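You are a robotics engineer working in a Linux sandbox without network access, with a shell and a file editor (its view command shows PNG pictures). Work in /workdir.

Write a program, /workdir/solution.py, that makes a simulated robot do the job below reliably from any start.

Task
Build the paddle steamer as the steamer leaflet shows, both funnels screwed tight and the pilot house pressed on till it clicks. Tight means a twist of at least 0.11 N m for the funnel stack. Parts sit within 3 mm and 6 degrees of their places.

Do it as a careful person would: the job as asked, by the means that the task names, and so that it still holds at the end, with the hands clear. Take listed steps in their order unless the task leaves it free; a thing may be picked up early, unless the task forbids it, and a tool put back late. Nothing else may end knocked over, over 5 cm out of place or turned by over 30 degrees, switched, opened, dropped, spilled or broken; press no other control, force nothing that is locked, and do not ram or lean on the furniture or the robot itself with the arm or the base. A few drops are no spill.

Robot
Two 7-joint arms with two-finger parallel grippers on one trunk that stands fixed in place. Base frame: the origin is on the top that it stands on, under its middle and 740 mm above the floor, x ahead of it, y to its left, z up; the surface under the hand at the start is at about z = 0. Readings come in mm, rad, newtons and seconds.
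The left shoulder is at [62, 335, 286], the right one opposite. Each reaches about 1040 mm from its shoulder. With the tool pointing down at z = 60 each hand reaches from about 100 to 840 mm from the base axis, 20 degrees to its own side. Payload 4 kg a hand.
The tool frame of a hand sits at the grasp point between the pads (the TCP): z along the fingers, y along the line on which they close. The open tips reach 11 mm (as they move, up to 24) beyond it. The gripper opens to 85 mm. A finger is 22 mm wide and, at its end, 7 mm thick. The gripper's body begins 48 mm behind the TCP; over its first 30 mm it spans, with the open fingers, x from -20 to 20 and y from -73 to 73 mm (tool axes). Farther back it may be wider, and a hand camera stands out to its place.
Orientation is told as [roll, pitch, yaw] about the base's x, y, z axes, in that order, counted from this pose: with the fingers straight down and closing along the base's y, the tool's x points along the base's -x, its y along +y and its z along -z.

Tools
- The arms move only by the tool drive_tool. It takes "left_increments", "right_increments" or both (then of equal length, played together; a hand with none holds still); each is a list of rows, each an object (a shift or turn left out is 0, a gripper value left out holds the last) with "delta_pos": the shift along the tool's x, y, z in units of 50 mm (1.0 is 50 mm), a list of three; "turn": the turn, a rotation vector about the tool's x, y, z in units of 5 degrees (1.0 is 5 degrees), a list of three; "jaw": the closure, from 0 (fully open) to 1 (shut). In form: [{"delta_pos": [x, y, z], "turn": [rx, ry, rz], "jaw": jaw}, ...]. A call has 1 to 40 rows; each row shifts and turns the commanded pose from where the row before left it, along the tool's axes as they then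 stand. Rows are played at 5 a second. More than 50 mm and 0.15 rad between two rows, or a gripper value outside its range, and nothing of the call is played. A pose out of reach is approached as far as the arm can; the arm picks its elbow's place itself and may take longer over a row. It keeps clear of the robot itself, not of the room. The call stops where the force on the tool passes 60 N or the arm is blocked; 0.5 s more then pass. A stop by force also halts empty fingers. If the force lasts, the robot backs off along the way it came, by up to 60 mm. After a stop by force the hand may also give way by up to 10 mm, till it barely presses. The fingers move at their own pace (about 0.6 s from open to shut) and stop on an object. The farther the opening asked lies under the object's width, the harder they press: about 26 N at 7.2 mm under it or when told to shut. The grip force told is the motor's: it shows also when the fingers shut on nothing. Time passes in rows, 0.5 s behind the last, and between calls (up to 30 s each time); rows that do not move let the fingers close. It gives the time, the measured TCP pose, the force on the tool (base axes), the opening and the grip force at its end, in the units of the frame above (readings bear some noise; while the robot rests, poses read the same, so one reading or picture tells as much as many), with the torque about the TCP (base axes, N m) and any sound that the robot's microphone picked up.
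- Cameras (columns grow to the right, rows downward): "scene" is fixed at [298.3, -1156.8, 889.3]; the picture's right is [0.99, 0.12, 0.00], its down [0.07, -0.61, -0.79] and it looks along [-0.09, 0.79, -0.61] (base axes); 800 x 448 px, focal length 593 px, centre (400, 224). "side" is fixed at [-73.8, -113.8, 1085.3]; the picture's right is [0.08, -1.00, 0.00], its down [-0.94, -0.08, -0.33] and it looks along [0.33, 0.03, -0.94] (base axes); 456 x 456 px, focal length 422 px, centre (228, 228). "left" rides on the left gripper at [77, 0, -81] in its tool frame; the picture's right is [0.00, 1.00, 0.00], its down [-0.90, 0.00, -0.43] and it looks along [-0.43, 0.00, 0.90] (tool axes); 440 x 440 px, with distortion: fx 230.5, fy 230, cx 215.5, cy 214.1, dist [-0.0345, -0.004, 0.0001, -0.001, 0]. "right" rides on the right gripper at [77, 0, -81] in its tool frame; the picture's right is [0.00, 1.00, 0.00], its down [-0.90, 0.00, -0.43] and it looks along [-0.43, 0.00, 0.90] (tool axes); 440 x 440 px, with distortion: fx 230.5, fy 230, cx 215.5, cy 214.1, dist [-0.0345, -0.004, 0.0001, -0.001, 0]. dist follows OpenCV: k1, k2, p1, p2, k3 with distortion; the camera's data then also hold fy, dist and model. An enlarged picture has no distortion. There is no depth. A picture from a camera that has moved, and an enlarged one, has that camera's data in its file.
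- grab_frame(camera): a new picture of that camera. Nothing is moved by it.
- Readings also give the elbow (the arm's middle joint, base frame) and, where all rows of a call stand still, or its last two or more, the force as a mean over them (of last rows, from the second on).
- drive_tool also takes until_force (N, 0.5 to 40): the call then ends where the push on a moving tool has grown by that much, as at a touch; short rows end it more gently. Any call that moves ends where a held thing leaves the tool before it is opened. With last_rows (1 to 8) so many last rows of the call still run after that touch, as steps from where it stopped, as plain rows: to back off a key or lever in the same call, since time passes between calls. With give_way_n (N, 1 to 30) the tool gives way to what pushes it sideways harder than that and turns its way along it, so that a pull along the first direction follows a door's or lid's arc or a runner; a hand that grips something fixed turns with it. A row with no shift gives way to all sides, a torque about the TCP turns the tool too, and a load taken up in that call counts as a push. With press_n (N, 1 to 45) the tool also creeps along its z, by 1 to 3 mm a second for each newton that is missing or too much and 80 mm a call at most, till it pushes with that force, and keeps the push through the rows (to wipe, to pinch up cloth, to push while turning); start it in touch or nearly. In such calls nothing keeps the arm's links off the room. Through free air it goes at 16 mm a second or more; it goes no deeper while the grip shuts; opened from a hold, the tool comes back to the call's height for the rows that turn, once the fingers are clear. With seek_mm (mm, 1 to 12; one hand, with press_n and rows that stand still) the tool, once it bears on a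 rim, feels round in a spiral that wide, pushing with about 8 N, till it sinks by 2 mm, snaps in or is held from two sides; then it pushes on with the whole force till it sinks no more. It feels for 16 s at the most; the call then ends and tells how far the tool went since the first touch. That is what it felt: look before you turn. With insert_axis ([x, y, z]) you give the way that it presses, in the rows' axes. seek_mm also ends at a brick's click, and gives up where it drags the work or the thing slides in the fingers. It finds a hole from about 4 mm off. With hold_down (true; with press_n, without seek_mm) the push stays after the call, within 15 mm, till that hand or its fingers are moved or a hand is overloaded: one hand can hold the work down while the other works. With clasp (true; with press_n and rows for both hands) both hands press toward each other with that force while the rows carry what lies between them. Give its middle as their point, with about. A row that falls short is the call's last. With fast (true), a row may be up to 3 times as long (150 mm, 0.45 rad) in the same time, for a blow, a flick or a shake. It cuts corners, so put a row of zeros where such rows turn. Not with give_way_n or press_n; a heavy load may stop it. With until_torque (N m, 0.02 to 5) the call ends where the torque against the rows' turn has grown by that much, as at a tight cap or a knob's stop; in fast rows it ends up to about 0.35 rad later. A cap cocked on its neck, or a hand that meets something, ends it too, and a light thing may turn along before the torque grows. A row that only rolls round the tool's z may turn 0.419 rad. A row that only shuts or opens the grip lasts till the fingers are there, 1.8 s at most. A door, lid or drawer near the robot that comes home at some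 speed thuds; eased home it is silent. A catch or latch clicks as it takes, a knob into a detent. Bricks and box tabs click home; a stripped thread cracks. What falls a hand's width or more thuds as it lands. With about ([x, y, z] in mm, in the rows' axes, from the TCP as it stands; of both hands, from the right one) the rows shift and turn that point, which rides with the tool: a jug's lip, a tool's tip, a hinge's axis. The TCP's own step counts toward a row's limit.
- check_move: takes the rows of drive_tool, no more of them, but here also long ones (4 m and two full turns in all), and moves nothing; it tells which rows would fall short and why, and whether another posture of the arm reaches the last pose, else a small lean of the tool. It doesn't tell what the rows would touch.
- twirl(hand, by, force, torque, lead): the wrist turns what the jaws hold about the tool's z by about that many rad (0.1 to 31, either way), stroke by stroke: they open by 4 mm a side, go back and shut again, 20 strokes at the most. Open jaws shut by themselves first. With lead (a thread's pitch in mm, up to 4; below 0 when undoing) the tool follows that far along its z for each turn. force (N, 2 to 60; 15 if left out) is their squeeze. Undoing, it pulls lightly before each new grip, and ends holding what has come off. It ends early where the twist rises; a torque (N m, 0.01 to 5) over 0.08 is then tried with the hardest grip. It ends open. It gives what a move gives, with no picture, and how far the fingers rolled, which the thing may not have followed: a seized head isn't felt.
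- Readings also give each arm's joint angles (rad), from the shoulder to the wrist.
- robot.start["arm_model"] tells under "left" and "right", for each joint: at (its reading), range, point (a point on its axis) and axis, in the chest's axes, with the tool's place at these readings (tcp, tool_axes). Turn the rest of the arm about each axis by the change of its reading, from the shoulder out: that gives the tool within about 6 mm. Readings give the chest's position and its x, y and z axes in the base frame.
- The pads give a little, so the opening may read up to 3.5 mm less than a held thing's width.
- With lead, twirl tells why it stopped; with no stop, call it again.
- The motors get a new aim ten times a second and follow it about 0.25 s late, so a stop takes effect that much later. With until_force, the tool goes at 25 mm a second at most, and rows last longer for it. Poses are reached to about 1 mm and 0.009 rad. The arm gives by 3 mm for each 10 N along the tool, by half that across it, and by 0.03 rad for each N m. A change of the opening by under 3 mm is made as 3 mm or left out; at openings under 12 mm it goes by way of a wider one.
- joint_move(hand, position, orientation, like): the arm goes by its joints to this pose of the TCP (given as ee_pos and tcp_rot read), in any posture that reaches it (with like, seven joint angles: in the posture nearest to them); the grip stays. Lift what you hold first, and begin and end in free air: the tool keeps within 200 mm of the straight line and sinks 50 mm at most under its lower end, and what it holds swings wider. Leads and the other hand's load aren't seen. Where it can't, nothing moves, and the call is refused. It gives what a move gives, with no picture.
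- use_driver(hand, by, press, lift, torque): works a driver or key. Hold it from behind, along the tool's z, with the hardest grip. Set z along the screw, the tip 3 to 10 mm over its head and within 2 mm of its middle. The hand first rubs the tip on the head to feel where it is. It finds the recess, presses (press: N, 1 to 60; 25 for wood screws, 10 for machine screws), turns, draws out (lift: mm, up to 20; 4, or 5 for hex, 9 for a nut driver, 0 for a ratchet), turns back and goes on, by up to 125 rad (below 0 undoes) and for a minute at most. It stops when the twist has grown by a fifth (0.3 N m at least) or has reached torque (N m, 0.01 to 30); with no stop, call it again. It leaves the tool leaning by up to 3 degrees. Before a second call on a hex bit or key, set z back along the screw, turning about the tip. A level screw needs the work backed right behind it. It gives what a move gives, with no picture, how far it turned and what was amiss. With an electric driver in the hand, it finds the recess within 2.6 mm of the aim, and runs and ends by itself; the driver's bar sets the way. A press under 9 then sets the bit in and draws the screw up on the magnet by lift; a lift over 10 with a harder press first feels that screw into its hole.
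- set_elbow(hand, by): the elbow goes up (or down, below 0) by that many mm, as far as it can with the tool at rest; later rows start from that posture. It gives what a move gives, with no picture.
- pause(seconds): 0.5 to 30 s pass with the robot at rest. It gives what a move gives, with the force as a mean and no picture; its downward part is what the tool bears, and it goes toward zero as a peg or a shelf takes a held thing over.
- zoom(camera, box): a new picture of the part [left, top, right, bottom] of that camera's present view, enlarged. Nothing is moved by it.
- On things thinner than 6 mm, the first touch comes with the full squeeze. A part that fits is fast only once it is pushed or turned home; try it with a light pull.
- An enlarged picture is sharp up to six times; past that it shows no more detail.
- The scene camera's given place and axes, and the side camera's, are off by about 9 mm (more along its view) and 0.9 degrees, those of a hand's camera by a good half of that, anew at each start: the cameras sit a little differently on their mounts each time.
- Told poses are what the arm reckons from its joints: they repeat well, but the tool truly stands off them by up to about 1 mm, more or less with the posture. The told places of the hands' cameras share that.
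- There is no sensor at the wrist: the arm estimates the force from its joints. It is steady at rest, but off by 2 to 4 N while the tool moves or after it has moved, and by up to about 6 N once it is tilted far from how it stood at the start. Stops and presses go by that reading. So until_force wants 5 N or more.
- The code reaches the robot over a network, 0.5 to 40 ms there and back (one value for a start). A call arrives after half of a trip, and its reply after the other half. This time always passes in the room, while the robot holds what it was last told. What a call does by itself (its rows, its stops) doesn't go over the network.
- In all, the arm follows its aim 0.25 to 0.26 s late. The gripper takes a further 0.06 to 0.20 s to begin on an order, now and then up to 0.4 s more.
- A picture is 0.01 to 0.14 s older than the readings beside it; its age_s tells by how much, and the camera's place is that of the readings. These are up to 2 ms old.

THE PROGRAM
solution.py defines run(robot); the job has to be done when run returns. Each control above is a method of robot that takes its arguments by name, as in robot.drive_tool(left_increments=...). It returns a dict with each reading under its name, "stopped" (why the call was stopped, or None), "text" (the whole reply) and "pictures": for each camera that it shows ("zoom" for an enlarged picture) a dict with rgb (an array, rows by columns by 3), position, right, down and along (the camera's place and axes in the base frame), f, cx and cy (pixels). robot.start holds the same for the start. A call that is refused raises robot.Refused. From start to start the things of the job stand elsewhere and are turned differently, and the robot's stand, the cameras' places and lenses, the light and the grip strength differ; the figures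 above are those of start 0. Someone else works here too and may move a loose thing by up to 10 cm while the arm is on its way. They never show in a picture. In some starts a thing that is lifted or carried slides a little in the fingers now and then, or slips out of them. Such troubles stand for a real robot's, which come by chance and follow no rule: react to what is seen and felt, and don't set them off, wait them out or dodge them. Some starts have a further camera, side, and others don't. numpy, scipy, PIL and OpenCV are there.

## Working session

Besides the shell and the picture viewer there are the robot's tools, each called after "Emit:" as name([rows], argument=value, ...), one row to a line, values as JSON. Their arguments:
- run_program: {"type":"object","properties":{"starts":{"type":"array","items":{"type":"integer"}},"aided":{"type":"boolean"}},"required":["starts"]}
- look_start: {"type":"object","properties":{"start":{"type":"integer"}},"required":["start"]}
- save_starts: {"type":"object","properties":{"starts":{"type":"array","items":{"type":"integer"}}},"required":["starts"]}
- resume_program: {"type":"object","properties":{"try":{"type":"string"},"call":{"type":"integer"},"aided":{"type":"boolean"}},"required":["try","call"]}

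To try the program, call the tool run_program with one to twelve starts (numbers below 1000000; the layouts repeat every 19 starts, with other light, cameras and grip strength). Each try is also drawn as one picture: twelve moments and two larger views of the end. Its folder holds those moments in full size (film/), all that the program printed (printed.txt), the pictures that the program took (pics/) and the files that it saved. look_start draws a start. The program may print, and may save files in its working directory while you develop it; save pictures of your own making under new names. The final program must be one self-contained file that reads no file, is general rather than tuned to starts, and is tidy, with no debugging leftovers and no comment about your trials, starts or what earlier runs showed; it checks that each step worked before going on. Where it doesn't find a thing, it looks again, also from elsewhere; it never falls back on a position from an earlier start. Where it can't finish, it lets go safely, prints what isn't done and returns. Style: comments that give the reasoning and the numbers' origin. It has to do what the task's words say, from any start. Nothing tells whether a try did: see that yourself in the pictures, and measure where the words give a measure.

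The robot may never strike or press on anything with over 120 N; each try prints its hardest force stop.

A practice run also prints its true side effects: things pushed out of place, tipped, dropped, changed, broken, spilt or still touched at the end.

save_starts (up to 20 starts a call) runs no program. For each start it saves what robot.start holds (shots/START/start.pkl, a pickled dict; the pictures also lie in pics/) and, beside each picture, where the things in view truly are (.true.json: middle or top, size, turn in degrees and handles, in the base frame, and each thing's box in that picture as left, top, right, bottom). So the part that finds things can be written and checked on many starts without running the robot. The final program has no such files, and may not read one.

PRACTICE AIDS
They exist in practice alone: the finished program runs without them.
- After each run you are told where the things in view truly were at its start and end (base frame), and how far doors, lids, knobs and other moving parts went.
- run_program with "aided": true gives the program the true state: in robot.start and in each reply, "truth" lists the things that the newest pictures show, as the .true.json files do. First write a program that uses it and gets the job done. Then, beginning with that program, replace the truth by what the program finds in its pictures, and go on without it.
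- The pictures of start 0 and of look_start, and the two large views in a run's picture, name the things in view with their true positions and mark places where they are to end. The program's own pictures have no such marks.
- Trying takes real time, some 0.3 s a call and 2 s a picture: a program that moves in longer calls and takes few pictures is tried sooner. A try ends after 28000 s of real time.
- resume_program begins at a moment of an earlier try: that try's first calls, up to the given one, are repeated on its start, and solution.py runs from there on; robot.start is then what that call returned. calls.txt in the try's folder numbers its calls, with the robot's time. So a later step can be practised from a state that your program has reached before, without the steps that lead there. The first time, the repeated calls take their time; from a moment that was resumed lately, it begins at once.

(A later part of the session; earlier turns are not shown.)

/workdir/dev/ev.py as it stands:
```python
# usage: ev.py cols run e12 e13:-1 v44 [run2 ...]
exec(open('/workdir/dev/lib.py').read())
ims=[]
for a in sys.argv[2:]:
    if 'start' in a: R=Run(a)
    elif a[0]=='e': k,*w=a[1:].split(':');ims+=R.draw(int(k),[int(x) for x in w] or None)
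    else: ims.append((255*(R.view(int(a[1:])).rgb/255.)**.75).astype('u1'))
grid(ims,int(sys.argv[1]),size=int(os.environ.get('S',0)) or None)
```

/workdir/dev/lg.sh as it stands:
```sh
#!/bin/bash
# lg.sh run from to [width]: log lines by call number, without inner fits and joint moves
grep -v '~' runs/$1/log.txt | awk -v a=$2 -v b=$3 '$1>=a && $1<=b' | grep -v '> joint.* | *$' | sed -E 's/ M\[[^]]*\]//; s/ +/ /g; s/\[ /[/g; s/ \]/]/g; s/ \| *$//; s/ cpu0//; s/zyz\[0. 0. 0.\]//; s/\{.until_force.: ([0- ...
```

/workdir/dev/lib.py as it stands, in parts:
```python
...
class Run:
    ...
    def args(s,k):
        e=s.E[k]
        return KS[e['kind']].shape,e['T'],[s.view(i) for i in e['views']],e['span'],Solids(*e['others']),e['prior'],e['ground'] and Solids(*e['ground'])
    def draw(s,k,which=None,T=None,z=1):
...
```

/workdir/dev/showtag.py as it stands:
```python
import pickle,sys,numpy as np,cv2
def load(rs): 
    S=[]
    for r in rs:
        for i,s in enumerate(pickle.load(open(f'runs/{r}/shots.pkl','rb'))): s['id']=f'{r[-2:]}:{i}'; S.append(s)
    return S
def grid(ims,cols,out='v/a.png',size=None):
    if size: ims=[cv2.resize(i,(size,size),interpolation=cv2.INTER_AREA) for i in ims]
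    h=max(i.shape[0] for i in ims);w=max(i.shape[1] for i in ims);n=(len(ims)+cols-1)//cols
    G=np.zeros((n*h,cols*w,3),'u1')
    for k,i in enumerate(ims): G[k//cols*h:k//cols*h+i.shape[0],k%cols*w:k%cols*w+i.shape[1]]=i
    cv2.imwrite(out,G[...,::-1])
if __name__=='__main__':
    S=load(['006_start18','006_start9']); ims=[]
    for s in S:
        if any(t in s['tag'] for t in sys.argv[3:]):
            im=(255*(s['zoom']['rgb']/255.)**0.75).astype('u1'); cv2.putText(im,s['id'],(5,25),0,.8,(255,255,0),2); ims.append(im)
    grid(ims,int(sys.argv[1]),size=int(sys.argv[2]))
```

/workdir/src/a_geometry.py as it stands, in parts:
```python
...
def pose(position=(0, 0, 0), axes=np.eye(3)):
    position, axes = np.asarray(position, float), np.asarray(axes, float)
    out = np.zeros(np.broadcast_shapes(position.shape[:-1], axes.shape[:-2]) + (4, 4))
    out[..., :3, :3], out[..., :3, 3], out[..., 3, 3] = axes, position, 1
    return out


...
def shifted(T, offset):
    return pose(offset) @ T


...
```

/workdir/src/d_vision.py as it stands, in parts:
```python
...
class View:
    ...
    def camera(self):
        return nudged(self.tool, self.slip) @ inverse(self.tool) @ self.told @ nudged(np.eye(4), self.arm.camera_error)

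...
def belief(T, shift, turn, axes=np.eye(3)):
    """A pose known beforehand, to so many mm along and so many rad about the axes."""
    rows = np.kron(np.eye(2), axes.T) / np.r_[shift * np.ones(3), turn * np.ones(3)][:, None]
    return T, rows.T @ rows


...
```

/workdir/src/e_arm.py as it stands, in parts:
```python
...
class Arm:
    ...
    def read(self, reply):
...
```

```bash
cd /workdir; bash dev/lg.sh 014_start4 60 125 170 | grep -vE 'merit 0.00|# (reach|pick_up|feel_down|let_go)' | cut -c1-165
```

```text
 60 89.0 e15 fit HULL v24-35 span16 moved[-0.6 -1.57 0.19 -0. -0.09 -0.26] share 0.90 [3.65 -2. -2.7 -0.14 -0.52 0.23]
 60 89.0 e22 find HULL [308.8 93.3 54.3] [308.8 93.3 0.2] zyz[-54.5 0. 83.5]
 60 89.0 e47 find SALOON [177.7 440.3 23.5] [177.5 440.7 8.5] zyz[-68.1 1.9 74.]
 60 89.0 e58 find DECK [295.7 465.7 21.3] [295.6 465.7 17.3] zyz[-11. 2.3 -75.5]
 60 89.0 e79 find BERTH [264.7 -172.7 21.3] [264.2 -172.6 8.3] zyz[-14.4 1.9 106.6]
 60 89.0 e88 find ROOF [449.5 -273.3 22.4] [448.5 -273. 14.] zyz[-11.6 6.8 109.3]
 60 89.0 e107 find WHEEL [389.8 557.2 29.2] [389.8 557.2 29.2] zyz[-22.1 0.7 116.]
 60 89.0 e120 find TRAY [336. -193.6 9.7] [336. -193.6 0.7] zyz[-27.2 0.1 -65.4]
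 60 89.0 e133 find TRAY [301.1 468.5 9.2] [301.1 468.5 0.2] zyz[111.1 0.2 162.6]
 60 89.0 e140 find HOUSE [414.7 -87.5 24.2] [414.7 -87.5 9.3] zyz[-164. 0. -142.6]
 60 89.0 e153 find FUNNEL [105.9 -91.1 12.2] [107.8 -117.5 11.1] zyz[94.1 87.7 -180.]
 60 89.0 e166 find FUNNEL [252.3 -298.9 21.] [240.4 -322.5 20.] zyz[63.1 87.8 180.]
 60 89.0 e173 find BARREL [178.6 352.5 24.6] [178.6 352.5 24.6] zyz[-151.8 0. -29.9]
 60 89.0 e180 find BARREL [272. 345.7 23.3] [272. 345.7 23.3] zyz[-171.6 0.1 172.4]
 60 89.0 e205 find FLAGSTAFF [331.5 -353.5 34.9] [339.9 -353.9 -0.1] zyz[-1.2 0. -1.3]
 60 89.0 # build_in BARREL [106. 16. 33.5] 
 60 89.0 # plan BARREL@[179. 353. 25.] [106. 16. 33.5] 
 60 89.0 = plan plan left cost 6.8 w22.4 tip[1.5 0.9 -2.] tilt30 direct cpu1
 62 124.2 e206 fit BARREL v36-36 span6 moved[-1.8 -0.1 -0.38 -0.03 0.01 0.01] share 0.87 merit 1.29 8:0.87 9:0.41
 62 124.2 e207 fit BARREL v36-36 span6 moved[-1.95 -0.18 -0.21 -0.19 1.48 -0.5] share 0.85 merit 1.26 8:0.87 9:0.38
 63 128.1 > drive l 16 u12 [186.7 356.5 75.5] tilt30 gap38.7 F[-1.4 0.3 1.3] err[1.03 -0.72 0.07]
 64 128.1 e208 fit BARREL v36-37 span4 moved[0.76 0.53 -2.71 0.02 -0.13 -3.1] share 0.72 merit 1.14 8:0.89 9:0.24
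 64 128.1 e209 fit BARREL v36-37 span4 moved[0.8 0.45 -1.8 0.28 -2.75 3.04] share 0.80 merit 1.22 8:0.90 9:0.27
 65 130.3 > drive l 8 u12 [186.6 357.5 40.6] tilt28 gap38.7 F[-0.5 1.2 1.7] err[1.03 -0.06 -0.13]
 66 130.3 e211 fit BARREL v36-38 span4 moved[0.42 0.22 -3.18 0.01 -0.26 -2.04] share 0.72 merit 1.14 8:0.89 9:0.16
 66 130.3 e212 fit BARREL v36-38 span4 moved[0.83 0.4 -0.18 0.76 -1.37 3.01] share 0.78 merit 1.20 8:0.89 9:0.19
 67 131.5 > drive l 1 [186.7 357.5 40.7] tilt27 gap22.0 F[-0.5 1.2 1.9] err[1.13 -0.06 -0.03]
 68 131.5 e214+9 grip BARREL change [0.17 -1.66 -0.45 0.29 -2.01 0.18] share 0.85 best 0.94
 69 133.2 > drive l 4 [185.9 357.5 56.1] tilt27 gap22.0 F[-0.1 -0.1 -2.1] err[0.33 -0.06 0.37]
 70 134.9 > drive l 6 [186.5 357.1 170.9] tilt27 gap22.0 F[-0.3 0.3 -1.8] err[0.93 -0.46 0.19]
 70 134.9 # fit_on left [106. 16. 33.5] 
 71 137.8 # side_look left HULL@[309. 93. 54.]
 74 138.9 e224 fit HULL v40-41 span6 moved[-0.94 -1.18 0.3 0.03 -0.17 0.07] share 0.93 merit 1.42 2:0.99 4:0.80
 74 138.9 e225 fit HULL v40-41 span6 moved[-4.66 -3.2 0.51 -0.08 0.01 0.02] share 0.43 merit 0.83 2:0.85 4:0.29
 75 140.4 = side_look ..
 76 140.4 e226+9 grip BARREL change [-0.17 0.72 0.54 0.76 -0.62 0.5] share 0.88 best 0.90
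 78 140.4 e236 fit HULL v40-44 span4 moved[0.19 -0.26 0.57 0.03 -0.18 -0.01] share 0.94 merit 1.43 2:0.99 4:0.79
 79 145.9 > drive l 22 u12 [395.6 168.5 63.8] tilt34 gap22.0 F[0.4 1.2 1.6] err[-0.08 0.02 0.]
 80 145.9 e238+9 grip BARREL change [-0.16 -0.27 0.18 0.42 -0.26 0.28] share 0.91 best 0.92
 82 145.9 e248 fit HULL v40-47 span4 moved[0.15 0.28 0.37 0.03 -0.18 0.01] share 0.94 merit 1.42 2:0.99 4:0.79
 83 147.5 > drive l 1 u12 [395.6 168.7 60.8] tilt34 gap22.0 F[-1.3 0.5 1.7] err[0.04 -0.12 0.02]
 84 150.5 > drive l 12 u8 [395.7 169. 53.7] tilt34 gap22.0 F[-0.7 0.6 0.8] err[0.14 0.18 3.92] STOP stopped in row 12 (left hand): the force on the tool changed by a
 84 150.5 = feel_down 1.42
 85 150.5 e250+9 grip BARREL change [0.07 0.25 0.26 -0.04 0.1 -0.03] share 0.87 best 0.88
 86 151.8 > drive l 1 [395.7 168.9 53.6] tilt34 gap38.7 F[-0.8 0.5 0.5] err[0. -0.1 -0.1]
 86 151.8 # inspect left BARREL@[392. 158. 35.]
 88 153.5 > drive l 6 [395.3 169.7 161.8] tilt34 gap38.7 F[-0.9 -0.5 0.1] err[-0.4 0.7 -0.02]
 91 153.5 e261 fit HULL v51-52 span6 moved[0.42 0.08 0.29 0.02 -0.18 -0.03] share 0.92 merit 1.40 2:0.97 4:0.80
 91 153.5 e262 fit HULL v50-52 span6 moved[0.07 -0.17 0.63 -0.15 -0.08 -0.11] share 0.38 merit 0.79 2:0.85 4:0.27
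 91 153.5 # regain BARREL@[394. 158. 33.]
 91 153.5 # search BARREL [394.07 158.11 32.63] ..
 95 158.6 e269 find BARREL [405.3 173.3 32.6] [405.3 173.3 32.6] zyz[58.3 0. -83.6]
 95 158.6 = search [405.3 173.3 32.6] zyz[58.3 0. -83.6] cpu1
 95 158.6 # plan BARREL@[405. 173. 33.] [106. 16. 33.5] 
 95 158.6 = plan plan left cost 4.5 w22.4 tip[0. -0. -2.5] tilt0 direct cpu1
 97 163.4 !! reach Trouble the barrel is not where it was s0
 97 163.4 # regain BARREL@[405. 173. 33.]
 97 163.4 # search BARREL [405.31 173.31 32.6] ..
 101 167.6 e278 find BARREL [405.7 173.2 32.7] [405.7 173.2 32.7] zyz[78.8 0. 110.6]
 101 167.6 = search [405.7 173.2 32.7] zyz[78.8 0. 110.6] cpu1
 101 167.6 # plan BARREL@[406. 173. 33.] [106. 16. 33.5] 
 101 167.6 = plan plan left cost 4.4 w22.4 tip[-0. -0. -2.5] tilt0 direct cpu1
 103 171.1 e279 fit BARREL v58-58 span6 moved[1.2 0.08 0.51 -0.04 0.02 -0.28] share 0.47 merit 0.82 8:0.71 9:0.38
 103 171.1 e280 fit BARREL v58-58 span6 moved[3.08 -1.72 6.71 -0.54 0.44 -0.06] share 0.47 merit 0.79 8:0.65 9:0.43
 104 175.0 > drive l 16 u12 [407.5 173.4 81.7] tilt0 gap38.7 F[0.1 -0.2 1.1] err[0.56 0.13 -0.12]
 105 175.0 e281 fit BARREL v58-59 span4 moved[0.8 -0.21 0.7 -0.08 0.04 -0.31] share 0.44 merit 0.76 8:0.67 9:0.32
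 105 175.0 e284 fit BARREL v59-59 span6 moved[0.83 -0.41 0.54 -0.02 0.02 0.] share 0.44 merit 0.76 8:0.65 9:0.50
 106 177.2 > drive l 7 u12 [409.4 172.8 53.8] tilt0 gap38.7 F[-0.8 1.9 1.3] err[0.83 0.16 0.07]
 108 178.4 > drive l 1 [409.5 172.8 53.8] tilt0 gap30.0 F[-0.8 2. 1.3] err[0.93 0.16 0.07]
 109 179.3 > drive l 1 [409.6 172.8 53.8] tilt0 gap38.7 F[-1. 1.6 0.4] err[1.03 0.16 0.07]
 109 179.3 !! pick_up Trouble the jaws did not close well on the barrel s1
 109 179.3 # plan BARREL@[409. 173. 33.] [106. 16. 33.5] 
 109 179.3 = plan plan left cost 4.5 w22.4 tip[-0. -0. -2.5] tilt0 direct cpu1
 110 182.1 > drive l 6 [409.3 172.8 159.8] tilt0 gap38.7 F[0.7 0. -1.6] err[0.73 0.16 1.05]
 112 183.6 e289 fit BARREL v61-61 span6 moved[1.28 2.69 0.81 -0.04 -0.05 -0.1] share 0.42 merit 0.80 8:0.78 9:0.48
 112 183.6 e290 fit BARREL v61-61 span6 moved[3.54 1.59 7.21 0.36 -0.85 0.34] share 0.47 merit 0.82 8:0.72 9:0.44
 113 187.4 > drive l 16 u12 [409.6 175.4 82.1] tilt0 gap38.7 F[-0.2 0. 0.9] err[-0.23 0.06 -0.02]
 114 187.4 e291 fit BARREL v61-62 span4 moved[0.95 -0.92 0.87 0.06 -0.06 0.29] share 0.45 merit 0.78 8:0.68 9:0.37
 115 189.6 > drive l 7 u12 [410.5 174.8 54.1] tilt0 gap38.7 F[-1.1 -0.4 -0.4] err[-0.28 0.42 0.04]
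 116 189.6 e294 fit BARREL v61-63 span4 moved[0.56 -0.19 0.43 0.11 -0.05 -0.05] share 0.47 merit 0.78 8:0.65 9:0.40
 117 191.2 > drive l 1 [410.7 174.8 54.2] tilt0 gap30.4 F[-0.7 -0.5 -0.1] err[-0.08 0.42 0.14]
 118 192.1 > drive l 1 [410.7 174.8 54.1] tilt0 gap38.7 F[-1. -0.5 -0.1] err[-0.08 0.42 0.04]
 118 192.1 !! pick_up Trouble the jaws did not close well on the barrel s2
 118 192.1 # plan BARREL@[411. 174. 32.] [106. 16. 33.5] 
 118 192.1 = plan plan left cost 4.5 w22.4 tip[0. 0. -2.5] tilt0 direct cpu1
 119 194.9 > drive l 6 [410. 175. 159.] tilt0 gap39.3 F[0. -0.6 -1.8] err[-0.78 0.62 0.22]
 121 196.4 e297 fit BARREL v64-64 span6 moved[-6.91 5.36 0.5 -0.01 -0.01 0.09] share 0.47 merit 0.82 8:0.73 9:0.20
 121 196.4 e298 fit BARREL v64-64 span6 moved[-4.35 4.9 7.2 0.81 2.38 -0.15] share 0.48 merit 0.82 8:0.71 9:0.31
 122 200.3 > drive l 16 u12 [403.3 180. 82.3] tilt0 gap38.7 F[-0.2 -0.9 1.9] err[-1.14 0.42 0.51]
 123 200.3 e299 fit BARREL v64-65 span4 moved[0.95 -0.7 0.84 0.05 -0.02 -0.19] share 0.47 merit 0.80 8:0.68 9:0.37
 123 200.3 e300 fit BARREL v64-65 span4 moved[4.14 -1.24 6.56 -1.74 4.61 0.25] share 0.48 merit 0.78 8:0.63 9:0.41
 123 200.3 !! reach Trouble the barrel is not where it was s3
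 123 200.3 # regain BARREL@[405. 179. 33.]
 123 200.3 # search BARREL [405.39 178.88 32.84] ..
 124 202.0 > drive l 4 [403.8 180.1 159.1] tilt0 gap39.3 F[-0.4 0. -1.8] err[-0.64 0.52 0.36]
```

```bash
cd /workdir; S=400 python3 dev/ev.py 4 014_start4 e238 e248:-1 e250 v49 v50 e281 e278:0; grep -E 'e25[0-9] |e260 ' runs/014_start4/log.txt | cut -c1-170
```

```text
  91  153.5   e260 fit BARREL v49-52 span3 moved[ 1.62  0.38 -2.77  4.66 -4.79  0.01] share 0.46 merit 0.00 8:0.37 9:0.11
```

View /workdir/v/a.png

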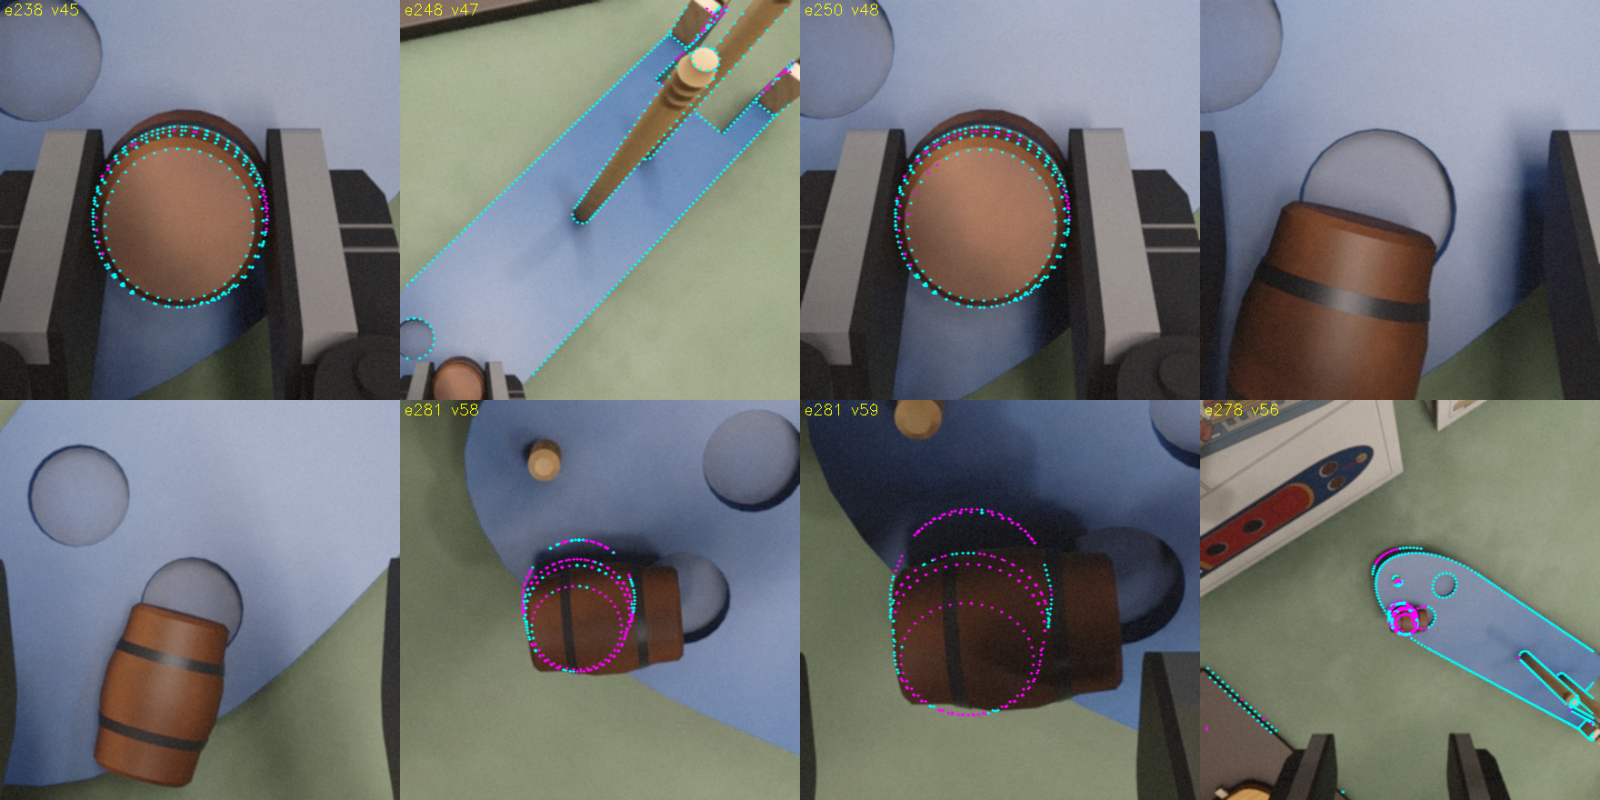

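```bash
cd /workdir; S=400 python3 dev/ev.py 4 014_start4 e212 e214 e226; cat src/d_vision.py
```

```text
# ----------------------------------------------------------------------------------------------
# Vision. Colours tell roughly where a part lies; its edges then give its pose to tenths of a mm.
# ----------------------------------------------------------------------------------------------

# Each camera is balanced so that the table looks like TABLE_RGB. Then every paint keeps to these ranges
# of hue (degrees), saturation and value; paints that look different in the shade have a second row.
TABLE_RGB = np.array([110, 125, 95])
PAINT_RANGES = [(TABLE, 75, 106, 0.14, 0.5, 25, 400), (BOARD, 22, 36, 0.15, 0.38, 42, 168),
                (BLUE, 180, 230, 0.17, 2, 12, 400), (RED, -10, 12.5, 0.33, 2, 25, 400),
                (WHITE, -99, 400, -1, 0.14, 135, 400), (WHITE, 34, 74, 0.08, 0.42, 35, 150),
                (WOOD, 28, 50, 0.38, 0.7, 35, 200), (WOOD, 29, 54, 0.14, 0.5, 155, 400),
                (ORANGE, 26, 40, 0.52, 2, 30, 400), (BROWN, 13, 28, 0.37, 0.8, 16, 185),
                (YELLOW, 41, 68, 0.36, 2, 100, 400), (YELLOW, 26, 50, 0.62, 2, 30, 160),
                (BLACK, -99, 400, -1, 0.12, 1, 140), (BLACK, -99, 400, -1, 0.36, 1, 42),
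                (PANE, 180, 260, 0.1, 2, 1, 400), (PANE, -99, 400, -1, 2, 1, 55)]
OPPONENT = np.array([[0.33, 0.33, 0.33], [0.9, -0.9, 0], [0.45, 0.45, -0.9]], np.float32)


def paint_shares(rgb):
    """For each pixel and each paint, from 0 to 1, how well the one matches the other."""
    hue, saturation, value = cv2.split(cv2.cvtColor(rgb.astype(np.float32), cv2.COLOR_RGB2HSV))
    hue, value = (hue + 60) % 360 - 60, np.log(value + 2)
    shares = np.zeros((PANE + 1, *hue.shape), np.float32)
    for paint, h0, h1, s0, s1, v0, v1 in PAINT_RANGES:
        inside = np.minimum.reduce([(hue - h0) / 4, (h1 - hue) / 4, (saturation - s0) / 0.04, (s1 - saturation) / 0.04,
                                    (value - np.log(v0)) / 0.15, (np.log(v1) - value) / 0.15])
        shares[paint] = np.maximum(shares[paint], np.clip(inside + 0.5, 0, 1))
    return np.moveaxis(shares, 0, -1)


def colour_balance(views):
    """The gains that give the table, the largest green thing in these views, its standard colour."""
    rgb = np.concatenate([view.rgb[::3, ::3].reshape(-1, 3) for view in views]).astype(np.float32)
    hue, saturation, value = cv2.cvtColor(rgb[None], cv2.COLOR_RGB2HSV)[0].T
    green = (hue > 62) & (hue < 160) & (saturation > 0.12) & (value > 35)
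    if green.mean() < 0.03:
        raise Trouble("the table is not in view")
    gains = TABLE_RGB / np.median(rgb[green], 0)
    return TABLE_RGB / np.median(rgb[paint_shares(rgb[None] * gains)[0, :, TABLE] > 0.5], 0)


# Measured edge points: where they are predicted, the directions across them, how far off they were found (mm),
# their weights, mm per pixel, whether the direction leads out of the outline (1) or into it (-1), and the light.
Edges = collections.namedtuple("Edges", "points directions offsets weights scale side light")


class View:
    """An enlarged picture from a hand's camera. screen: the robot, and whatever it holds."""

    def __init__(self, arm, picture, screen):
        self.arm, self.tool = arm, arm.tool
        axes = Rotation.from_matrix(np.c_[picture["right"], picture["down"], picture["along"]]).as_matrix()
        self.told = pose(picture["position"], axes)
        self.focal, self.centre = picture["f"], np.array([picture["cx"], picture["cy"]]) - 0.5
        self.rgb = picture["rgb"]
        self.size = np.array(self.rgb.shape[1::-1])
        self.screen = screen
        self.slip = np.zeros(6)  # how far the tool stands off its told pose; set by a fit

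    @property
    def camera(self):
        return nudged(self.tool, self.slip) @ inverse(self.tool) @ self.told @ nudged(np.eye(4), self.arm.camera_error)

    def smooth(self):
        return cv2.GaussianBlur(self.rgb.astype(np.float32), (0, 0), 0.8)

    def paints(self):
        """At half size. Burnt-out white is kept white."""
        return paint_shares(np.minimum(self.smooth[::2, ::2] * self.arm.balance, 255 * self.arm.balance.min()))

    def project(self, points):
        """Pixels and depths."""
        p = apply(inverse(self.camera), points)
        return p[..., :2] / np.maximum(p[..., 2:], 1) * self.focal + self.centre, p[..., 2]

    def shows(self, pixels, border=0):
        return ((pixels > border) & (pixels < self.size - 1 - border)).all(-1)

    def cells(self, pixels):
        """Rows and columns in the half-size maps."""
        cells = np.clip(pixels / 2 + 0.5, 0, (self.size - 1) // 2).astype(int)
        return cells[..., 1], cells[..., 0]

    def on_level(self, pixels, height):
        """Where the rays through the pixels reach a height."""
        camera = self.camera
        rays = (pixels - self.centre) / self.focal @ camera[:3, :2].T + camera[:3, 2]
        return camera[:3, 3] + rays * ((height - camera[2, 3]) / np.minimum(rays[..., 2], -0.1))[..., None]

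    def unexplained(self, things, sought, room, level):
        """Where, at half size, the view is free down to a level and none of these things shows.
        A board's face is background to a part."""
        grid = np.stack(np.meshgrid(*[np.arange(2.5, size, 6) for size in self.size]), -1)
        covered = (self.screen + room).hide(self.camera[:3, 3], self.on_level(grid, level))
        covered = cv2.dilate(covered.astype(np.uint8), np.ones((3, 3), np.uint8))
        covered = cv2.resize(covered, self.paints.shape[1::-1], interpolation=cv2.INTER_NEAREST)
        for thing in things:
            for colour, corners in thing.kind.shape.outlines:
                pixels, depths = self.project(apply(thing.pose, corners))
                if (colour != BOARD or sought is TRAY) and depths.min() > 20:
                    cv2.fillConvexPoly(covered, cv2.convexHull(np.round(pixels * 2).astype(np.int32)), 1, shift=2)
        return cv2.dilate(covered, np.ones((3, 3), np.uint8)) == 0

    def edges(self, shape, T, span, others):
        """Looks up to span mm to either side of the shape's predicted edges for steps in colour."""
        camera = self.camera
        eye = camera[:3, 3]
        points, tangents, outward, colours = shape.contour(apply(inverse(T), eye[None])[0])
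        points, tangents = apply(T, points), tangents @ T[:3, :3].T
        pixels, depths = self.project(points)
        along, scale = self.project(points + 0.1 * tangents)[0] - pixels, depths / self.focal
        keep = (depths > 30) & self.shows(pixels, 6) & (norm(along) * scale > 0.03)
        keep[keep] = ~(others + self.screen).near(eye, points[keep]).hide(eye, points[keep])
        if keep.sum() < 5:
            return None
        points, pixels, along, scale = points[keep], pixels[keep], unit(along[keep]), scale[keep]
        across = along[:, ::-1] * [1, -1]
        directions = np.c_[across, -(across * (pixels - self.centre)).sum(1) / self.focal] @ camera[:3, :3].T
        reach = int(max(3, span / np.median(scale)))
        steps = np.arange(-reach - 3, reach + 4)
        places = pixels[:, None] + steps[:, None] * across[:, None]
        profile = sum(cv2.remap(self.smooth, (places + k * along[:, None]).astype(np.float32), None, cv2.INTER_LINEAR,
                                borderMode=cv2.BORDER_REPLICATE) for k in (-2, 0, 2)) @ OPPONENT.T / 3
        slope = norm(profile[:, 3:-1] - profile[:, 1:-3])
        peaks = (slope[:, 1:-1] >= slope[:, 2:]) & (slope[:, 1:-1] > slope[:, :-2])
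        # An edge of the outline is trusted more if the part's own paint ends there.
        paint = self.paints[(*self.cells(places), colours[keep, None])]
        side = np.sign((outward[keep] @ T[:3, :3].T * directions).sum(1))
        trust, steps = np.maximum((paint[:, :-6] - paint[:, 6:]) * side[:, None], 0), steps[3:-3]
        nearness = np.exp(-0.5 * (steps / (0.6 * reach)) ** 2)
        best = (np.minimum(slope[:, 1:-1], 25) * peaks * nearness * (0.5 + trust)).argmax(1)
        rows = np.arange(len(points))
        before, peak, after = (slope[rows, best + k] for k in range(3))
        offsets = steps[best] + 0.5 * (before - after) / np.minimum(before - 2 * peak + after, -1e-6)
        # The grain makes steps of up to 2 levels; soft shadows make more where it is brighter.
        found, light = peaks[rows, best], profile[:, reach:reach + 7, 0].max(1)
        weights = np.clip((peak - 2 - light / 70) / (3 + light / 20), 0, 1) * found
        weights *= 0.3 + trust[rows, best] if span > 1.5 else 1
        return Edges(points, directions, offsets * scale * found, weights, scale, side, light)


def belief(T, shift, turn, axes=np.eye(3)):
    """A pose known beforehand, to so many mm along and so many rad about the axes."""
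    rows = np.kron(np.eye(2), axes.T) / np.r_[shift * np.ones(3), turn * np.ones(3)][:, None]
    return T, rows.T @ rows


def fit(shape, T, views, span, others, prior=None, ground=None, calibrate=False):
    """Moves a pose till the shape's edges lie on those in the views (Gauss-Newton), searching span mm wide at
    first and less as it settles. Told tool poses are off by about 0.4 mm (1.5 between the arms), so all but the
    last may give by that much: the result is then in step with the hand as it stands. With ground, it is to
    touch those solids; with calibrate, the camera's mount is fitted too.
    Gives the pose and the share of the predicted edges that were found within about a pixel or 0.4 mm;
    those missing in deep shadow count for little."""
    arm = views[-1].arm
    slack = {id(view.tool): [0.4, 0.0007] if view.arm is arm else [1.5, 0.002] for view in reversed(views)}
    stations, loose = list(slack), np.repeat(list(slack.values()), 3)
    slips, share = np.zeros((len(stations), 6)), 0.0
    loose[:6] *= 1 if calibrate else 1e-3
    stiffness = 1 / np.r_[[30] * 3, [0.5] * 3, np.repeat([5, 0.01], 3) * (1 if calibrate else 1e-5), loose] ** 2
    for _ in range(40):
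        normal = np.diag(stiffness)
        pull = -stiffness * np.r_[np.zeros(6), arm.camera_error * calibrate, slips.ravel()]
        if prior:
            normal[:6, :6] += prior[1]
            pull[:6] += prior[1] @ difference(prior[0], T)
        corners = apply(T, shape.corners)
        hits, moves, floor = [], [], corners[:, 2].min()
        if ground:
            gaps = ground.clearance(corners[::3], reach=25)
            row, gap = np.r_[Z, np.cross(corners[::3][gaps.argmin()] - T[:3, 3], Z)], gaps.min()
            row = row / np.hypot(1, max(gap, 0) / 4)  # it may lie on something unknown, but never in something
            normal[:6, :6] += np.outer(row, row)
            pull[:6] -= row * gap * row[2]
        for view in views:
            station = stations.index(id(view.tool))
            view.slip = slips[station]
            found, camera = view.edges(shape, T, span, others), view.camera
            view.slip = np.zeros(6)
            if found is None:
                continue
            points, directions, offsets, weights, scale, side, light = found
            hit = np.clip(1.5 - np.abs(offsets) / np.maximum(scale, 0.4), 0, 1) * (weights > 0.2)
            hits.append([hit.sum(), np.maximum(hit, np.clip(light / 20 - 0.5, 0.25, 1)).sum()])
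            rows = np.zeros((len(points), len(pull)))
            rows[:, :6] = np.c_[directions, np.cross(points - T[:3, 3], directions)]
            rows[:, 6:12] = -np.c_[directions @ camera[:3, :3], np.cross(points - camera[:3, 3], directions) @ camera[:3, :3]]
            rows[:, 12 + 6 * station:][:, :6] = -np.c_[directions, np.cross(points - view.tool[:3, 3], directions)]
            # Neighbouring points err alike, so a view counts as 24 points at most. Edges at a thing's foot
            # count less, as they run into its shadow.
            width = np.maximum(span / 3, 0.5 * scale)
            weights = weights / (1 + (offsets / width) ** 2) / (0.1 ** 2 + (0.4 * scale) ** 2)
            weights *= min(1, 24 / len(points)) * np.where((points[:, 2] < floor + 1.5) & (floor < 20), 0.3, 1)
            moves.append(rows)
            # Blur and glare make a whole outline look a little too large or small, which must not pass for
            # a change of distance: as much of the offsets as such a swelling explains is taken out.
            give = weights * side / (weights @ side ** 2 + 1 / (0.08 ** 2 + (0.25 * scale.mean()) ** 2))
            weighted = (rows - np.outer(side, give @ rows)).T * weights
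            normal += weighted @ rows
            pull += weighted @ offsets
        if not hits:
            return T, 0.0
        step = np.linalg.solve(normal, pull).reshape(-1, 6)
        T, slips, share = nudged(T, step[0]), slips + step[2:], np.divide(*np.sum(hits, 0))
        arm.camera_error = arm.camera_error + step[1] * calibrate
        moved = np.abs(np.concatenate(moves) @ step.ravel()).mean()
        if span < 1 and moved < 0.02:
            break
        if span >= 1 and moved < span / 25:
            span *= 0.6
    return T, share


def paint_match(shape, poses, views, masks, count=110):
    """For each pose the area (mm2, summed over the views) whose paint matches, less the area that doesn't
    (the table or a board in its place counts fully against)."""
    score, cumulated = np.zeros(len(poses)), np.cumsum(shape.areas)
    picked = np.searchsorted(cumulated, (np.arange(count) * 0.618034 % 1) * cumulated[-1])
    for view, mask in zip(views, masks):
        pixels, depths = view.project(apply(poses, shape.middle[None]))
        rows = np.flatnonzero(view.shows(pixels[:, 0], -shape.radius * view.focal / np.maximum(depths[:, 0], 50)[:, None]))
        pixels, depths = view.project(apply(poses[rows], shape.points[picked]))
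        eyes = np.einsum("nij,ni->nj", poses[rows, :3, :3], view.camera[:3, 3] - poses[rows, :3, 3])
        facing = np.maximum((unit(eyes[:, None] - shape.points[picked]) * shape.normals[picked]).sum(-1), 0)
        cells = view.cells(pixels)
        area = facing * view.shows(pixels) * mask[cells] * cumulated[-1] / count
        match = view.paints[(*cells, shape.colours[picked])]
        against = 0.4 + 0.6 * np.maximum(view.paints[(*cells, TABLE)], view.paints[(*cells, BOARD)])
        score[rows] += (area * (match - (1 - match) * against)).sum(1)
    return score


def paint_seen(shape, T, views, others):
    """By paint, the area of a shape that is in plain sight in the views, and how much of that matches."""
    points, normals = apply(T, shape.points + 0.3 * shape.normals), shape.normals @ T[:3, :3].T
    seen, matched = np.zeros((2, PANE + 1))
    for view in views:
        eye, (pixels, depths) = view.camera[:3, 3], view.project(points)
        area = shape.areas * np.maximum((unit(eye - points) * normals).sum(1), 0) * view.shows(pixels) * (depths > 20)
        facing = points[area > 0]
        area[area > 0] *= ~(others + view.screen + shape.core.at(T)).near(eye, facing).hide(eye, facing)
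        seen += np.bincount(shape.colours, area, PANE + 1)
        matched += np.bincount(shape.colours, area * view.paints[(*view.cells(pixels), shape.colours)], PANE + 1)
    return seen, matched


def guesses(kind, views, masks, rng, count=4000):
    """Random resting poses, each with one spot of the kind's main colour on a pixel of that colour."""
    shape, found = kind.shape, []
    lit = [np.argwhere(mask & (view.paints[..., kind.colour] > 0.6))[:, ::-1] * 2.0 for view, mask in zip(views, masks)]
    total = sum(map(len, lit))
    rests = np.array([swing(up, Z) for ups in kind.rests for up in ups])
    floors = (rests @ shape.corners.T)[:, 2].min(1)
    for view, pixels in zip(views, lit):
        n = count * len(pixels) // max(total, 1)
        rest = rng.integers(len(rests), size=n) * (rng.random(n) < 0.8)
        axes = rot(Z, rng.uniform(0, 2 * np.pi, n)) @ rests[rest]
        # It lies on the table, a board or a board's rails, or now and then on something higher.
        height = np.where(rng.random(n) < 0.9, rng.choice(LEVELS, n, p=[0.25, 0.5, 0.25]), rng.uniform(0, 100, n)) - floors[rest]
        weights = shape.areas * (shape.colours == kind.colour)
        spots = rng.choice(len(weights), (n, 3), p=weights / weights.sum())
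        spots = spots[np.arange(n), (shape.normals[spots] * axes[:, None, 2]).sum(-1).argmax(1)]  # facing up
        spots = np.einsum("nij,nj->ni", axes, shape.points[spots])
        if n:
            found.append(pose(view.on_level(rng.choice(pixels, n), height + spots[:, 2]) - spots, axes))
    return np.concatenate(found) if found else np.zeros((0, 4, 4))


def climb(shape, poses, judge, rng, rounds=9):
    """Improves the best poses by random small changes; gives a few that differ from each other."""
    scores, middle = judge(poses), pose(shape.middle)
    for k in range(rounds + 1):
        order, kept = np.argsort(-scores)[:400], []
        marks = apply(poses[order], shape.middle + np.array([X, -X, Z]) * shape.radius / 2)
        while len(order) and len(kept) < max(5, 40 * 0.75 ** k):
            kept.append(order[0])
            apart = norm(marks - marks[0]).max(1) > 0.3 * shape.radius
            order, marks = order[apart], marks[apart]
        poses, scores = poses[kept], scores[kept]
        if k == rounds:
            return poses[scores > 0.3 * max(scores[0], 0)]
        size = 0.22 * shape.radius * 0.8 ** k * rng.uniform(0.2, 1, (len(poses), 36, 1))
        steps = rng.normal(size=(len(poses), 36, 6)) * size * np.r_[1, 1, 0.5, np.array([0.7, 0.7, 1.5]) / shape.radius]
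        parents = np.repeat(poses, 36, 0)
        children = nudged(parents @ middle, steps.reshape(-1, 6)) @ inverse(middle)
        poses, scores = np.concatenate([poses, children]), np.concatenate([scores, judge(children)])
```

View /workdir/v/a.png

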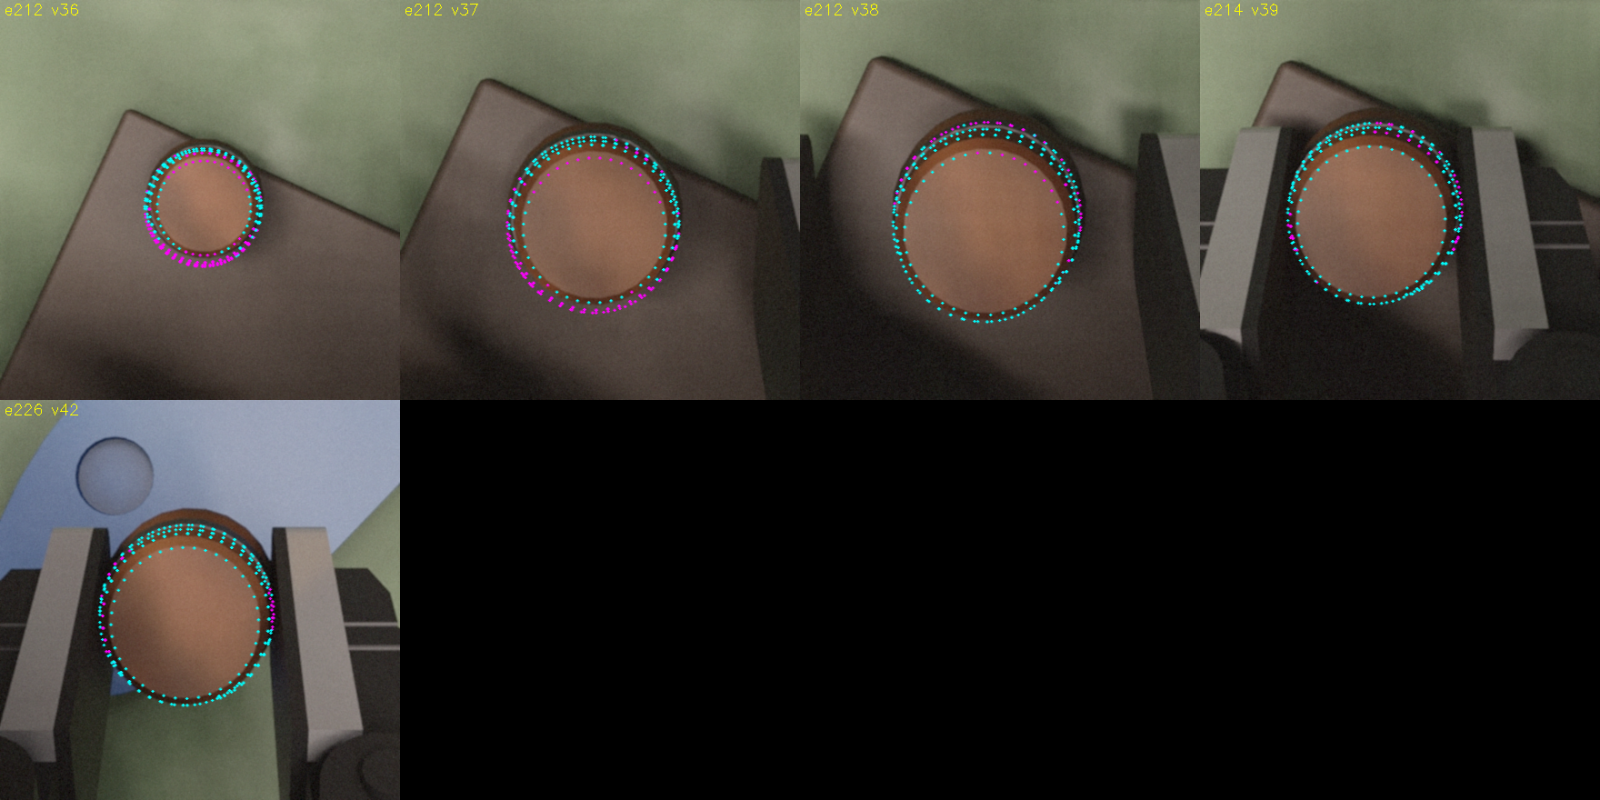

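```bash
cd /workdir; cat > dev/x1.py <<'E'
exec(open('/workdir/dev/lib.py').read())
R=Run('014_start4')
for k in (206,207,208,209,211,212): print(k,R.E[k]['T'][:3,3],R.E[k]['out'][0][:3,3],R.E[k]['out'][0][:3,2],R.E[k]['out'][1])
shape,T,views,span,others,prior,ground=R.args(211)
print([ (v.camera[:3,3]).round(1) for v in views])
T0=R.E[206]['out'][0];T0=pose([*T0[:2,3],24])
res=[]
for dx in (-3,-1.5,0,1.5,3):
  for dy in (-3,-1.5,0,1.5,3):
    s=shifted(T0,[dx,dy,0]);o,sh=fit(shape,s,views,2,others,belief(s,[20,20,.7],[.003,.003,.4]));res.append((round(sh,2),*(o[:3,3]).round(1)))
for r in sorted(set(res))[::-1][:8]: print(r)
best=pose(np.array(sorted(res)[-1][1:]))
grid(R.draw(211,None,best),3,size=450)
E
python3 dev/x1.py; grep -i 'barrel' runs/014_start4/printed.txt | head -3; python3 - <<'E'
import json,glob
for f in glob.glob('/workdir/shots/4/pics/*scene*.true.json')[:1]:
    print([ (t.get('name'),t.get('centre',t.get('middle'))) for t in (lambda d:d if isinstance(d,list) else d.get('things',d))(json.load(open(f))) if 'barrel' in str(t)])
E
```

```text
206 [178.58 352.52  24.  ] [176.78 352.42  23.62] [0. 0. 1.] 0.8686771366307449
207 [178.58 352.52  24.59] [176.63 352.34  24.37] [0.03 0.   1.  ] 0.8504405252584749
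208 [176.78 352.42  24.  ] [177.53 352.95  21.29] [-0. -0.  1.] 0.7225590658569435
209 [176.78 352.42  23.62] [177.58 352.87  21.81] [-0.05 -0.01  1.  ] 0.7959994132694125
211 [177.58 352.87  24.  ] [178.   353.09  20.82] [-0. -0.  1.] 0.7182977951270295
212 [177.58 352.87  21.81] [178.41 353.27  21.64] [-0.07 -0.02  1.  ] 0.7751233714289046
[array([160.4, 345.2, 262.5]), array([160.2, 344.5, 187.6]), array([154.5, 345.9, 151.2])]
(np.float64(0.9), np.float64(177.0), np.float64(352.8), np.float64(22.5))
(np.float64(0.83), np.float64(177.1), np.float64(352.9), np.float64(22.3))
(np.float64(0.83), np.float64(177.1), np.float64(352.9), np.float64(22.2))
(np.float64(0.83), np.float64(177.0), np.float64(352.9), np.float64(22.4))
(np.float64(0.82), np.float64(177.1), np.float64(352.9), np.float64(22.4))
(np.float64(0.82), np.float64(177.1), np.float64(352.9), np.float64(22.3))
(np.float64(0.82), np.float64(177.1), np.float64(352.9), np.float64(22.2))
(np.float64(0.82), np.float64(177.0), np.float64(352.9), np.float64(22.4))
Not done: the barrel could not be built in
[('toy barrel', [269.0, 350.0, 24.0]), ('toy barrel', [177.0, 354.0, 24.0])]
```

View /workdir/v/a.png

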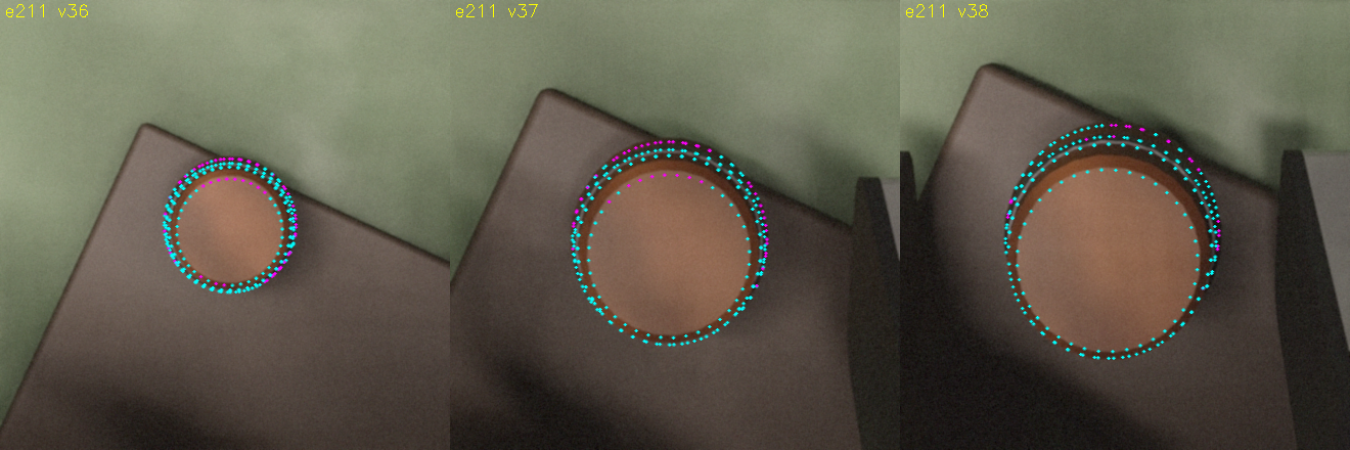

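```bash
cd /workdir; cat > dev/merits.py <<'E'
import re,glob,sys,collections
d=collections.defaultdict(list)
for pat in sys.argv[1:]:
  for f in glob.glob(f'runs/{pat}*/log.txt'):
    best={}
    for l in open(f):
        m=re.match(r' *(\d+) +[\d.]+ +(~*)e(\d+) fit (\w+) (v\S+) .*merit ([\d.]+)',l)
        if m:
            k=(m[1],m[4],m[5],bool(m[2]));best[k]=max(best.get(k,(0,0)),(float(m[6]),m[3]))
    for k,v in best.items(): d[k[1],k[3]].append((v[0],f[5:-8].replace('_start',':')+'/e'+v[1]))
for k in sorted(d):
    v=sorted(d[k]);print(k,len(v),'median',v[len(v)//2][0],'zero',sum(x[0]==0 for x in v),' '.join(f'{a}@{b}' for a,b in v if 0<a<1.1)[:330])
E
python3 dev/merits.py 013 014; sed -n 1,200p src/b_shape.py | grep -n 'def \|^class '; bash dev/lg.sh 014_start0 255 260 170
```

```text
6:class Piece:
10:    def __init__(self, colour, x, y, z0, z1, half_x, half_y, round_, taper=(1, 1), axes=np.eye(3), paint=False):
17:    def at(self, T):
22:    def section(self, z):
25:    def contains(self, points):
30:    def wall(self, uv, outward, z):
37:    def outline(self, step):
53:    def edges(self, step):
74:    def surface(self, step):
90:def spread(half, step):
96:def box(colour, x0, x1, y0, y1, z0, z1, **more):
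100:def turned(colours, profile, x=0, y=0, **more):
109:class Shape:
112:    def __init__(self, pieces, step):
143:    def inside(points, pieces):
146:    def contour(self, eye):
 256 354.2 # side_look right HULL@[312. -45. 54.]
 259 356.0 e442 fit HULL v145-146 span6 moved[-1.21 -3.02 0.21 -0.19 0.06 0.15] share 0.95 merit 0.00 2:0.24 4:0.88
 259 356.0 e443 fit HULL v145-146 span6 moved[3.48 -2.22 0.55 -0.06 -0.39 0.22] share 0.85 merit 0.00 2:0.20 4:0.94
 259 356.0 !! side_look Trouble the hull is not where it was s0
 259 356.0 # regain HULL@[312. -45. 54.]
 259 356.0 # search HULL [312.2 -45.25 54.45] ..Traceback (most recent call last):
  File "/workdir/dev/merits.py", line 9, in <module>
    k=(m[1],m[4],m[5],bool(m[2]));best[k]=max(best.get(k,(0,0)),(float(m[6]),m[3]))
                                          ~~~^^^^^^^^^^^^^^^^^^^^^^^^^^^^^^^^^^^^^^
TypeError: '>' not supported between instances of 'str' and 'int'
```

```bash
cd /workdir; sed -i "s/best.get(k,(0,0))/best.get(k,(0,''))/" dev/merits.py; python3 dev/merits.py 013 014; S=450 python3 dev/ev.py 3 014_start0 e442 e598:-1
```

```text
('BARREL', False) 138 median 1.23 zero 22 0.75@014:4/e318 0.76@014:4/e281 0.76@014:4/e284 0.78@014:4/e291 0.78@014:4/e294 0.79@014:4/e352 0.8@013:0/e146 0.8@014:4/e299 0.8@014:4/e338 0.82@014:4/e279 0.82@014:4/e290 0.82@014:4/e298 0.92@013:5/e213 0.94@013:2/e231 0.95@013:0/e226 0.96@013:0/e223 0.97@013:0/e148 1.04@013:0/e150 1.04@013:0/e298 1.05@013:4/e138 1.06@013:2/e2
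('BARREL', True) 29 median 1.04 zero 0 0.79@014:4/e267 0.79@014:4/e276 0.81@014:4/e306 0.82@014:4/e326 0.84@013:2/e289 0.84@014:4/e346 0.85@014:4/e334 0.86@014:4/e312 0.92@013:2/e219 0.93@013:2/e225 0.95@013:2/e122 0.96@014:2/e170 1.02@013:0/e123 1.04@013:4/e118 1.04@014:0/e175 1.04@014:4/e167 1.06@013:0/e118 1.06@014:0/e167
('BERTH', False) 8 median 1.44 zero 0 
('BERTH', True) 8 median 1.3 zero 0 
('DECK', False) 8 median 1.43 zero 0 
('DECK', True) 10 median 1.34 zero 0 
('FLAGSTAFF', False) 8 median 1.4 zero 0 
('FLAGSTAFF', True) 10 median 1.2 zero 0 
('FUNNEL', False) 31 median 1.32 zero 0 
('FUNNEL', True) 14 median 1.28 zero 0 1.03@014:4/e150 1.07@013:4/e114
('HOUSE', False) 46 median 1.41 zero 2 0.8@014:5/e967 1.04@014:5/e970
('HOUSE', True) 10 median 1.23 zero 0 1.09@013:0/e99
('HULL', False) 170 median 1.4 zero 18 0.79@014:4/e262 0.99@014:0/e598
('HULL', True) 81 median 0.0 zero 48 1.04@014:2/e0
('ROOF', False) 10 median 1.47 zero 0 
('ROOF', True) 10 median 1.33 zero 0 
('SALOON', False) 34 median 1.46 zero 0 
('SALOON', True) 11 median 1.24 zero 0 
('TRAY', True) 24 median 1.22 zero 2 0.77@014:4/e113 0.8@014:4/e132 0.91@013:4/e80
('WHEEL', False) 42 median 1.24 zero 0 1.09@013:0/e354 1.09@013:2/e446
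('WHEEL', True) 14 median 1.24 zero 2 0.95@013:2/e335
```

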